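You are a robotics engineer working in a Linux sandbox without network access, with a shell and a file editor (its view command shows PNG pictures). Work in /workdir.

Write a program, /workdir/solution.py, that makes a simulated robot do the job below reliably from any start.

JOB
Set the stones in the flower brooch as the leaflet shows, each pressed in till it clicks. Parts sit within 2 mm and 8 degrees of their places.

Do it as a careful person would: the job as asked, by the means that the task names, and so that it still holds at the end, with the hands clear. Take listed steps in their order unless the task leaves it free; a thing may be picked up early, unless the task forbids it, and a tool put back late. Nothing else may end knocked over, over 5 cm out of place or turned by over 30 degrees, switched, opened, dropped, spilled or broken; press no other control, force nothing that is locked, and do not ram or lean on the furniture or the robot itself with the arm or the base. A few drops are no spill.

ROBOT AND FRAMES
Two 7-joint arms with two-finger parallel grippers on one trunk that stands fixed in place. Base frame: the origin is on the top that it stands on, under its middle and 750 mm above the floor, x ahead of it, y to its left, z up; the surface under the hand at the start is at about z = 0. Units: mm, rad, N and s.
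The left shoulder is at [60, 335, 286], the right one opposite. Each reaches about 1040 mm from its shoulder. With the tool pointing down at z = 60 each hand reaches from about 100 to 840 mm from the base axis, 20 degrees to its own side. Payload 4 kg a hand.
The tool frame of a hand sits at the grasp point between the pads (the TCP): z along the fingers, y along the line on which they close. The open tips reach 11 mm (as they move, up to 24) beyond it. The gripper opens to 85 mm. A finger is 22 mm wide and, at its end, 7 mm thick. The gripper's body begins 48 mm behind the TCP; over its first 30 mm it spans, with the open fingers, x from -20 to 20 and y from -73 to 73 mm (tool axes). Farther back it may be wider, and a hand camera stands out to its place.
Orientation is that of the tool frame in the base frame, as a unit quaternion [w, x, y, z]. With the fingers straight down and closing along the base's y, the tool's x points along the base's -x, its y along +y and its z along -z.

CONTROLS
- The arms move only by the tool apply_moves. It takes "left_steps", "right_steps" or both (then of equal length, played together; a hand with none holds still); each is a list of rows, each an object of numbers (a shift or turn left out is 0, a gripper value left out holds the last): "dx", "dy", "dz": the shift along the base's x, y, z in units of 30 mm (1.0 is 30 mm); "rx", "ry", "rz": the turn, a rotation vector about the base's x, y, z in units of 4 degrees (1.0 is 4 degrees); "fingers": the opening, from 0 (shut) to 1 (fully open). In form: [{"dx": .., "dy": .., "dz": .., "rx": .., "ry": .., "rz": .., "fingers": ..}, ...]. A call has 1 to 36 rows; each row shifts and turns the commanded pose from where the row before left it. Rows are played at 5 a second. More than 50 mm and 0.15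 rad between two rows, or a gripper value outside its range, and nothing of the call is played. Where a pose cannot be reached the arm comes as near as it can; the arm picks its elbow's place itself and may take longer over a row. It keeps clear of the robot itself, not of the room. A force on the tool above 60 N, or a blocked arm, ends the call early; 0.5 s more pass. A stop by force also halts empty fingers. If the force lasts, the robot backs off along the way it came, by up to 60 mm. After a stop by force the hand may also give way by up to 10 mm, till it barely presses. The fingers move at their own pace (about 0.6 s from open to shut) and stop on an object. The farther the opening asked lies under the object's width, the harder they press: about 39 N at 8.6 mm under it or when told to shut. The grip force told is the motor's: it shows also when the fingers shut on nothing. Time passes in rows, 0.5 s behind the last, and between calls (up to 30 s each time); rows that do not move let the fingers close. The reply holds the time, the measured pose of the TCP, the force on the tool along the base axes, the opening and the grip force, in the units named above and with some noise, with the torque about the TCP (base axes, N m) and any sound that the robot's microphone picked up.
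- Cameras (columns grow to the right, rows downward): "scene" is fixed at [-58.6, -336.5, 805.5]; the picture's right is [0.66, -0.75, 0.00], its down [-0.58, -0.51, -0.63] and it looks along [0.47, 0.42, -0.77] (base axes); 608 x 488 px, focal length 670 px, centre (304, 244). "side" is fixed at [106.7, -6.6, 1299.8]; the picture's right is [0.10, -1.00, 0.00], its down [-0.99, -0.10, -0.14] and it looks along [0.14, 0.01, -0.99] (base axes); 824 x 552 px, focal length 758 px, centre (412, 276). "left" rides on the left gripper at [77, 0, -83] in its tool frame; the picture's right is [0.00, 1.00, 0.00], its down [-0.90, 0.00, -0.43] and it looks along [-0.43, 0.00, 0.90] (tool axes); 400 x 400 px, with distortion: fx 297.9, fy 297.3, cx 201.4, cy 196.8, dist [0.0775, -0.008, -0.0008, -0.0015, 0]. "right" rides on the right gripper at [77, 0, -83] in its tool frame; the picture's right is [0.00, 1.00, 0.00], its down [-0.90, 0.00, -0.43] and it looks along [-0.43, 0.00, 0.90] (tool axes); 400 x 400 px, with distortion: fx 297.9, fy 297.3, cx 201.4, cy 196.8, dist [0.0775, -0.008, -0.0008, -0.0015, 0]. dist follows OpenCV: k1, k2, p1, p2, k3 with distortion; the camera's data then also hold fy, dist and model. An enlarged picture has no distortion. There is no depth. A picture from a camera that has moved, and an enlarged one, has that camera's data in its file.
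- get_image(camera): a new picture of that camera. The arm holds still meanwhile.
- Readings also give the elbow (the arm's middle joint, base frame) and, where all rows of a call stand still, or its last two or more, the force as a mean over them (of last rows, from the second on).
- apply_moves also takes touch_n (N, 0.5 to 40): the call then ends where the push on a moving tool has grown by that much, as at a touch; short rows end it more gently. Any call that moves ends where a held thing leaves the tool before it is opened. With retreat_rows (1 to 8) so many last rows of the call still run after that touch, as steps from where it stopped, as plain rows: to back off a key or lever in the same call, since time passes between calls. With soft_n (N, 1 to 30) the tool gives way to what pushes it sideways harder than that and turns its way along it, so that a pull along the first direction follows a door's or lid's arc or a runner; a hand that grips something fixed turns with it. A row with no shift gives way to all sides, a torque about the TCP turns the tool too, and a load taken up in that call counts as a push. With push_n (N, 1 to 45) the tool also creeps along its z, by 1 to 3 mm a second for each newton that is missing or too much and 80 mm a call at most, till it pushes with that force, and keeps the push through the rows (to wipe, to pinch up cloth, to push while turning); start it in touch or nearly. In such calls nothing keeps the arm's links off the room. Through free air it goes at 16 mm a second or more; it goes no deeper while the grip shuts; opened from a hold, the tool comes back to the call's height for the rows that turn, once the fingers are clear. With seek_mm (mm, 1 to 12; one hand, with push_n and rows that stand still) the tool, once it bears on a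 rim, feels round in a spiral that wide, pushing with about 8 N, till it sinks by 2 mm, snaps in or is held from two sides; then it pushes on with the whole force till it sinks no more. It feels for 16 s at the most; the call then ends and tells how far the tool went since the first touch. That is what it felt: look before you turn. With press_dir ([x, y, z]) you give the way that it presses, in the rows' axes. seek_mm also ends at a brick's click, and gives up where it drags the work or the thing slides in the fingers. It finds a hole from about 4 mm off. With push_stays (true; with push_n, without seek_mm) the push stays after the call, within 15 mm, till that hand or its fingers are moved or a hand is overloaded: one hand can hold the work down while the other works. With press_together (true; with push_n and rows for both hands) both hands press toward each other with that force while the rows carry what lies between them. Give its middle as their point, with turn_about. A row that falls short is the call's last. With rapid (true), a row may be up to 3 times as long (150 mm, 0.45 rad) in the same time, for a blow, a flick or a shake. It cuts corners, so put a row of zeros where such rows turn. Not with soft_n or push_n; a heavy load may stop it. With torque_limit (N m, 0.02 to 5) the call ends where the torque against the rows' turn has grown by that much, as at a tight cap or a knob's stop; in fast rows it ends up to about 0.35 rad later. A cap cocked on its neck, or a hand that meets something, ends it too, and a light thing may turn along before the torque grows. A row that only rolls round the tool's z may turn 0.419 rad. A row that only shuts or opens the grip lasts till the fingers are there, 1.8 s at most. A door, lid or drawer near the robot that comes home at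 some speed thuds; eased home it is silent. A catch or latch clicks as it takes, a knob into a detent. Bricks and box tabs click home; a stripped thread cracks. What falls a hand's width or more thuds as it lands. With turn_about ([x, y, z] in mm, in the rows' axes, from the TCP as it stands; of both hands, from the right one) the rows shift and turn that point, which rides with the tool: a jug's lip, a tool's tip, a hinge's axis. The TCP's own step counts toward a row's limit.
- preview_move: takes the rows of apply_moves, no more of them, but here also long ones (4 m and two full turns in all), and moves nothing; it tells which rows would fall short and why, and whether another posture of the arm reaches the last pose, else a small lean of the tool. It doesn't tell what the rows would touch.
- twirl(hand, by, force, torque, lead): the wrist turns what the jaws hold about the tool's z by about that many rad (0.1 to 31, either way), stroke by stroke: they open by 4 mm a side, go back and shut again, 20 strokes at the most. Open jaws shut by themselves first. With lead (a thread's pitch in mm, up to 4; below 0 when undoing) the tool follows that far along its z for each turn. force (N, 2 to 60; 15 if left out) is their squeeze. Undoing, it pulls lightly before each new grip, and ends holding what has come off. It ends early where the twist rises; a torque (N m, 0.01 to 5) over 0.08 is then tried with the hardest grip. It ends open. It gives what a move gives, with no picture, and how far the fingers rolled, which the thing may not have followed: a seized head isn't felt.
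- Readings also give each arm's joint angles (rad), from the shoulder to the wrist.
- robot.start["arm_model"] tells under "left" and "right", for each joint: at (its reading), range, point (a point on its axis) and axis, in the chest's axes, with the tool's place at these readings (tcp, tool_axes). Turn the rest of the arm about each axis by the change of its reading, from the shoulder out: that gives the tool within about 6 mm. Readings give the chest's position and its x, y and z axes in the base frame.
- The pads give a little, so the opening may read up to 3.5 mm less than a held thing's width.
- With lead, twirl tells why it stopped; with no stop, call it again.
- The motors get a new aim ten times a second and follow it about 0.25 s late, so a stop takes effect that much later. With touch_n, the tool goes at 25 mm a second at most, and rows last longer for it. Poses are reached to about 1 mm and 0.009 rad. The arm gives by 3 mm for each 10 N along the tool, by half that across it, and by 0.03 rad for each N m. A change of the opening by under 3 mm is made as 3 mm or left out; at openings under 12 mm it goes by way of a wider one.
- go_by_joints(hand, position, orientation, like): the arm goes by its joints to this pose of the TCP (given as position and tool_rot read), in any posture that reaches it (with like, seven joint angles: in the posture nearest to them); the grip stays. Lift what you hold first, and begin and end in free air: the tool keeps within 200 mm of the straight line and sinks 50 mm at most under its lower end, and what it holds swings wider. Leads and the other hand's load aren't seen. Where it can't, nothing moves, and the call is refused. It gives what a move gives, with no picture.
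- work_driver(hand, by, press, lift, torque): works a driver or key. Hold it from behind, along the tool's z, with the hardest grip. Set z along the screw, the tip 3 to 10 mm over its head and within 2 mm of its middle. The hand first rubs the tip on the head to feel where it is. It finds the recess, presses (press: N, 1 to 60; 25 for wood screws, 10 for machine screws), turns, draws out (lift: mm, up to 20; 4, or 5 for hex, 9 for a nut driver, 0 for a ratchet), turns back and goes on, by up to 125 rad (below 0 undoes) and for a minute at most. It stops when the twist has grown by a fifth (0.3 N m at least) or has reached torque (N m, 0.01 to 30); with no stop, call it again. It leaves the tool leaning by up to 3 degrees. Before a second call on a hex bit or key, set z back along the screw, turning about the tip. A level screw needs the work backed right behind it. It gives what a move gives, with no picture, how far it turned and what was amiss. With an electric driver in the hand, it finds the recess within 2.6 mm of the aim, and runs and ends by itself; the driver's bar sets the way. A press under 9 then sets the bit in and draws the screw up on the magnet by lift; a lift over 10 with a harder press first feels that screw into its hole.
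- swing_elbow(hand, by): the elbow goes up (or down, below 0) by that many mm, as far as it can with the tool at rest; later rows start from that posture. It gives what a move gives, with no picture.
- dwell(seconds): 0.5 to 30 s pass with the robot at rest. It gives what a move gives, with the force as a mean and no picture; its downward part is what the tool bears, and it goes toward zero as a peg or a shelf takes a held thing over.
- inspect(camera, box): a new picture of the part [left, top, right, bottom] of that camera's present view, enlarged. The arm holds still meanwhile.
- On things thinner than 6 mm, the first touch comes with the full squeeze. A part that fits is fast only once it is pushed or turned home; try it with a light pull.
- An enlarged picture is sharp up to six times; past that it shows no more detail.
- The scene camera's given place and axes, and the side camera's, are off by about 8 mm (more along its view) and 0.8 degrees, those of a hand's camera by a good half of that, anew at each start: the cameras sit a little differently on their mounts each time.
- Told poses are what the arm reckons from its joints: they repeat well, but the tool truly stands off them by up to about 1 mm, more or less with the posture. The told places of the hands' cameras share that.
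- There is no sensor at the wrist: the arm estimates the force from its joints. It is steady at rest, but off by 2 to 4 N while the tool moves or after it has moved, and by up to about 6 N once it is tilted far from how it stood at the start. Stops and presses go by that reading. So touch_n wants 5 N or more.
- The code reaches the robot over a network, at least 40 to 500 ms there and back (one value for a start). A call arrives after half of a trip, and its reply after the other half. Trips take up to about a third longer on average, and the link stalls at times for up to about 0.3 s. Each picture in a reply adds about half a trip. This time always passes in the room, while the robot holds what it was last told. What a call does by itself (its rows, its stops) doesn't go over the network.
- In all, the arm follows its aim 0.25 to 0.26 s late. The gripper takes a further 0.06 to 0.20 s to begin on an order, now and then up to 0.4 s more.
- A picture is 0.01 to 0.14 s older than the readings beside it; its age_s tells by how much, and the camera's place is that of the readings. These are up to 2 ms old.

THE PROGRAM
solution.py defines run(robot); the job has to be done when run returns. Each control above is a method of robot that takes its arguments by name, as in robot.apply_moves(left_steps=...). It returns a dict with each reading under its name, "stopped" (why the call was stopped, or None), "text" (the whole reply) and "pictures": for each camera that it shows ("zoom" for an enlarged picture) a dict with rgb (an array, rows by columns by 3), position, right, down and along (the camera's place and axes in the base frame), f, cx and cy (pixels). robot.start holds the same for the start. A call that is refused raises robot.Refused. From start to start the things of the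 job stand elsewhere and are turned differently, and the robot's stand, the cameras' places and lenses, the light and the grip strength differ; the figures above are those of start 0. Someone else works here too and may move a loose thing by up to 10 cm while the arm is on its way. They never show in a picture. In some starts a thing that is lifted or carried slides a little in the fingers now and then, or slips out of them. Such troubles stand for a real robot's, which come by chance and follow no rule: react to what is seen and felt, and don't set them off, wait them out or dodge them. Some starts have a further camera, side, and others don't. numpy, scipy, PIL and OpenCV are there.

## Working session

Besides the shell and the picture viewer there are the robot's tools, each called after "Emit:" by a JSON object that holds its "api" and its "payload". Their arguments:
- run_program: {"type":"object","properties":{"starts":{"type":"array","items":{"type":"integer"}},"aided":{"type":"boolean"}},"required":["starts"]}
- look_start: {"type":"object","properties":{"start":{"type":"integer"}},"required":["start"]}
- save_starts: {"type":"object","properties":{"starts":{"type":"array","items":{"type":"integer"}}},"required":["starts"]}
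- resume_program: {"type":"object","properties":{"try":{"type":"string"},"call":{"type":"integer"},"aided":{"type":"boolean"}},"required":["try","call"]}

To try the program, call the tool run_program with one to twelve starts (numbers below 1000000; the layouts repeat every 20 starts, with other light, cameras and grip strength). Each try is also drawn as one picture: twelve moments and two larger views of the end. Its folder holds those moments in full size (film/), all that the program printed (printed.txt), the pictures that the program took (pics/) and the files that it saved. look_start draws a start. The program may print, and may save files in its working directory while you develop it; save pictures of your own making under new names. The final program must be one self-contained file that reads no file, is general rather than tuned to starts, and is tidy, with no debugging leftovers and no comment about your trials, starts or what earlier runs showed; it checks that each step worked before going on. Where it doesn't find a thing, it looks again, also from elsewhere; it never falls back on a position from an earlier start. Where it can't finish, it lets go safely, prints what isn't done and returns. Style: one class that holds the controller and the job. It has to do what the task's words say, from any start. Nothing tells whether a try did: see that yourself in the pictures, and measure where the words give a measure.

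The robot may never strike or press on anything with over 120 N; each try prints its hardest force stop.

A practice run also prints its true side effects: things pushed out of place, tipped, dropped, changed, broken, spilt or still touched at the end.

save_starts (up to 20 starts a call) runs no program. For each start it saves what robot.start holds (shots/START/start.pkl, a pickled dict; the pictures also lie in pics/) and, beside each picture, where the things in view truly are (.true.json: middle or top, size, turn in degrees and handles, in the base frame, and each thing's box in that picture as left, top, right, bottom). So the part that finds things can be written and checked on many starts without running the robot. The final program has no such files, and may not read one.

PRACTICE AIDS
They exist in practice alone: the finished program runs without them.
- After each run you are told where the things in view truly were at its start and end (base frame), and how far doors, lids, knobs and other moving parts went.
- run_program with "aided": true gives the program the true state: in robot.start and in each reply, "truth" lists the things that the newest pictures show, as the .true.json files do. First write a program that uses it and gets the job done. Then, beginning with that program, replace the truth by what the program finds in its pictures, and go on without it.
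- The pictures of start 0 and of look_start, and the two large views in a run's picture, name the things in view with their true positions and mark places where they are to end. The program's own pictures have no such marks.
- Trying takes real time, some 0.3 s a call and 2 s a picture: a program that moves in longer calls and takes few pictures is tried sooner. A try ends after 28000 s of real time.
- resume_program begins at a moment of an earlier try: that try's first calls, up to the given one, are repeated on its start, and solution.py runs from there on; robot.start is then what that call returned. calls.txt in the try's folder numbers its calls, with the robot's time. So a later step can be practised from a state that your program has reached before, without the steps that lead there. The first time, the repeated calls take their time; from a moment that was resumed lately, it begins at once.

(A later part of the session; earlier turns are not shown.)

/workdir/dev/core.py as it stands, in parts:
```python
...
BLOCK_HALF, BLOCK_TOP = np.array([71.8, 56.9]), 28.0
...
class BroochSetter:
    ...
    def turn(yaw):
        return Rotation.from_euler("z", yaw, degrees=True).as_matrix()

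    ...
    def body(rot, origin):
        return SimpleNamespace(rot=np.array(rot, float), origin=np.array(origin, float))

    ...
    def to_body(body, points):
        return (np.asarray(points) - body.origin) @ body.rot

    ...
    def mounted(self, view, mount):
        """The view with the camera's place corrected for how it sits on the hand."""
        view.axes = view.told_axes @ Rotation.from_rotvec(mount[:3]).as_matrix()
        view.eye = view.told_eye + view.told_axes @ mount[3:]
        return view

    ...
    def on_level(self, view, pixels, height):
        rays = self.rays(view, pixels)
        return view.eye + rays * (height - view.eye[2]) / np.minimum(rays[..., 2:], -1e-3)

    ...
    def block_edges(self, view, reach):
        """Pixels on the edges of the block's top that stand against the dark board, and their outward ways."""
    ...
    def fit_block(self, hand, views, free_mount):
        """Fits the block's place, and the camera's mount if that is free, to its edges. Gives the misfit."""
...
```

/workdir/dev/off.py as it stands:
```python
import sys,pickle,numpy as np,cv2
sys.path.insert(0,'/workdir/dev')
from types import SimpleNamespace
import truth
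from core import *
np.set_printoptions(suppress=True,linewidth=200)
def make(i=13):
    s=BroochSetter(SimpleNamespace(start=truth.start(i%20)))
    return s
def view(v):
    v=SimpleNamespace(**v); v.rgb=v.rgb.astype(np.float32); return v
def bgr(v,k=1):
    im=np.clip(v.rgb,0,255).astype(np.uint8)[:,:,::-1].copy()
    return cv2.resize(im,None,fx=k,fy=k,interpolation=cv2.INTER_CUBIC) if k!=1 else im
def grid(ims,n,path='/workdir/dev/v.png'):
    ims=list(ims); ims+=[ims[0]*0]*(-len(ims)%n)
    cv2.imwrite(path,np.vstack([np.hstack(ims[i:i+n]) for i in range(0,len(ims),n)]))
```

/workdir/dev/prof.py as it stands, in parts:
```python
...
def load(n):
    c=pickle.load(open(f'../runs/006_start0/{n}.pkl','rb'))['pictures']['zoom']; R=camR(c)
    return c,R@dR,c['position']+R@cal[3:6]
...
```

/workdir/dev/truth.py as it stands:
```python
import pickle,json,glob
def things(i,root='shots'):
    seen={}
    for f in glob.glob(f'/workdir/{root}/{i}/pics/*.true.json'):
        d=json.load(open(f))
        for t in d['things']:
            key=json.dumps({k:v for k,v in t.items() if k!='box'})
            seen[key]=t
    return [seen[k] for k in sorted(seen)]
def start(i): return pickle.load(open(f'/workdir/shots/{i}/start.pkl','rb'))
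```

```bash
cd /workdir/dev; cat > t_cal2.py <<'E'
from off import *
d=pickle.load(open('/workdir/runs/007_start13/d0019_cal.pkl','rb'))
s=make(); s.block=s.body(s.turn(2),[284,55,0]); views=[]
for v,p in d['sightings']:
    views.append(s.mounted(view(v),s.mount['right'])); m=s.fit_block('right',views,True)
edges=[s.block_edges(v,2.5) for v in views]
SCREWS = np.array([[x * 63.8, y * 48.9, 28.3] for x, y in ((-1, -1), (-1, 1), (1, 1), (1, -1))])
for wz,free in ((1.5,0),(1.5,1),(0.1,1),(10,1),(0.1,2),(10,2)):
    def mis(x):
        b=s.body(s.turn(x[0]),x[1:4]); e=[]
        for v,(p,w) in zip(views,edges):
            s.mounted(v,x[4:10]); l=s.to_body(b,s.on_level(v,p,x[3]+28))
            e.append((l*w).sum(1)-np.abs(w[:,:2])@(BLOCK_HALF+(free>0)*x[10]+(free>1)*x[11]*np.array([1,-1])))
        return np.r_[np.concatenate(e),x[3]*wz,x[4:7]*30,x[7:10]*.06,x[10:]*.01]
    f=least_squares(mis,np.r_[0,289,50,0,np.zeros(8)],x_scale='jac'); x=f.x
    print(wz,free,x[:4].round(2),np.degrees(x[4:7]).round(2),x[7:].round(2),f.fun[:-9].std().round(3))
    b=s.body(s.turn(x[0]),x[1:4]); mis(x)
    print('   screws',[(s.to_body(b,s.on_level(v,p,x[3]+28.3))-SCREWS)[:,:2].round(1).tolist() for v,(_,p) in list(zip(views,d['sightings']))[:2]])
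E
python3 t_cal2.py
```

```text
1.5 0 [ -0.32 288.81  50.3   -0.85] [ 0.1   0.13 -0.1 ] [-2.11  2.    3.93  0.    0.  ] 0.15
   screws [[[0.6, 0.5], [0.6, -0.4], [-0.4, -0.4], [-0.5, 0.5]], [[1.3, 0.5], [1.4, -0.5], [0.1, -0.5], [0.1, 0.5]]]
1.5 1 [ -0.4  288.83  50.29  -0.79] [ 0.13  0.12 -0.02] [-2.09  2.33  0.99  0.76  0.  ] 0.113
   screws [[[-0.1, 0.0], [-0.1, 0.1], [0.2, 0.1], [0.1, 0.0]], [[0.5, -0.1], [0.6, 0.1], [0.9, 0.1], [0.8, -0.0]]]
0.1 1 [ -0.41 288.83  50.29  -1.03] [ 0.14  0.12 -0.01] [-2.09  2.33  1.36  0.73  0.  ] 0.108
   screws [[[-0.1, 0.0], [-0.1, 0.1], [0.1, 0.1], [0.1, 0.0]], [[0.7, -0.1], [0.8, 0.1], [1.0, 0.1], [0.9, 0.0]]]
10 1 [ -0.37 288.86  50.29  -0.07] [ 0.08  0.12 -0.05] [-2.1   2.35 -0.14  0.84  0.  ] 0.177
   screws [[[0.0, -0.0], [0.0, 0.2], [0.4, 0.2], [0.4, -0.0]], [[0.0, -0.2], [0.1, 0.1], [0.7, 0.1], [0.6, -0.1]]]
0.1 2 [ -0.41 288.84  50.28  -1.04] [ 0.13  0.12 -0.01] [-2.11  2.4  -0.16  1.13  0.07] 0.101
   screws [[[-0.4, -0.2], [-0.4, 0.3], [0.4, 0.3], [0.4, -0.2]], [[0.3, -0.4], [0.3, 0.4], [1.4, 0.4], [1.3, -0.3]]]
10 2 [ -0.37 288.87  50.28  -0.07] [ 0.08  0.12 -0.04] [-2.12  2.4  -1.41  1.17  0.06] 0.174
   screws [[[-0.2, -0.2], [-0.2, 0.4], [0.7, 0.4], [0.7, -0.3]], [[-0.3, -0.5], [-0.2, 0.4], [1.0, 0.4], [0.9, -0.4]]]
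```

```bash
cd /workdir/dev; cat >> t_cal2.py <<'E'
print('joint')
good=[]
for v,(_,p) in zip(views,d['sightings']):
    e=np.linalg.norm((s.to_body(b,s.on_level(v,p,28.3))-SCREWS)[:,:2],axis=1); good.append(e<2)
for wz in (0.1,1.5):
    def mis(x):
        b=s.body(s.turn(x[0]),x[1:4]); e=[]
        for v,(p,w),(_,q),g in zip(views,edges,d['sightings'],good):
            s.mounted(v,x[4:10]); l=s.to_body(b,s.on_level(v,p,x[3]+28+x[12]))
            e.append((l*w).sum(1)-np.abs(w[:,:2])@(BLOCK_HALF+x[10:12]))
            e.append(2*(s.to_body(b,s.on_level(v,q,x[3]+28.3))-SCREWS)[g,:2].ravel())
        return np.r_[np.concatenate(e),x[3]*wz,x[4:7]*30,x[7:10]*.06,x[10:]*.01]
    f=least_squares(mis,np.r_[0,289,50,0,np.zeros(9)],x_scale='jac'); x=f.x
    print(wz,x[:4].round(2),np.degrees(x[4:7]).round(2),x[7:].round(2),f.fun[:-10].std().round(3))
E
python3 t_cal2.py | tail -2
```

```text
0.1 [ -0.36 288.86  50.31  -0.03] [ 0.13  0.11 -0.06] [-2.04  2.32  0.43  1.02  0.92 -1.  ] 0.122
1.5 [ -0.36 288.86  50.31  -0.02] [ 0.13  0.11 -0.06] [-2.04  2.32  0.43  1.02  0.92 -1.  ] 0.122
```

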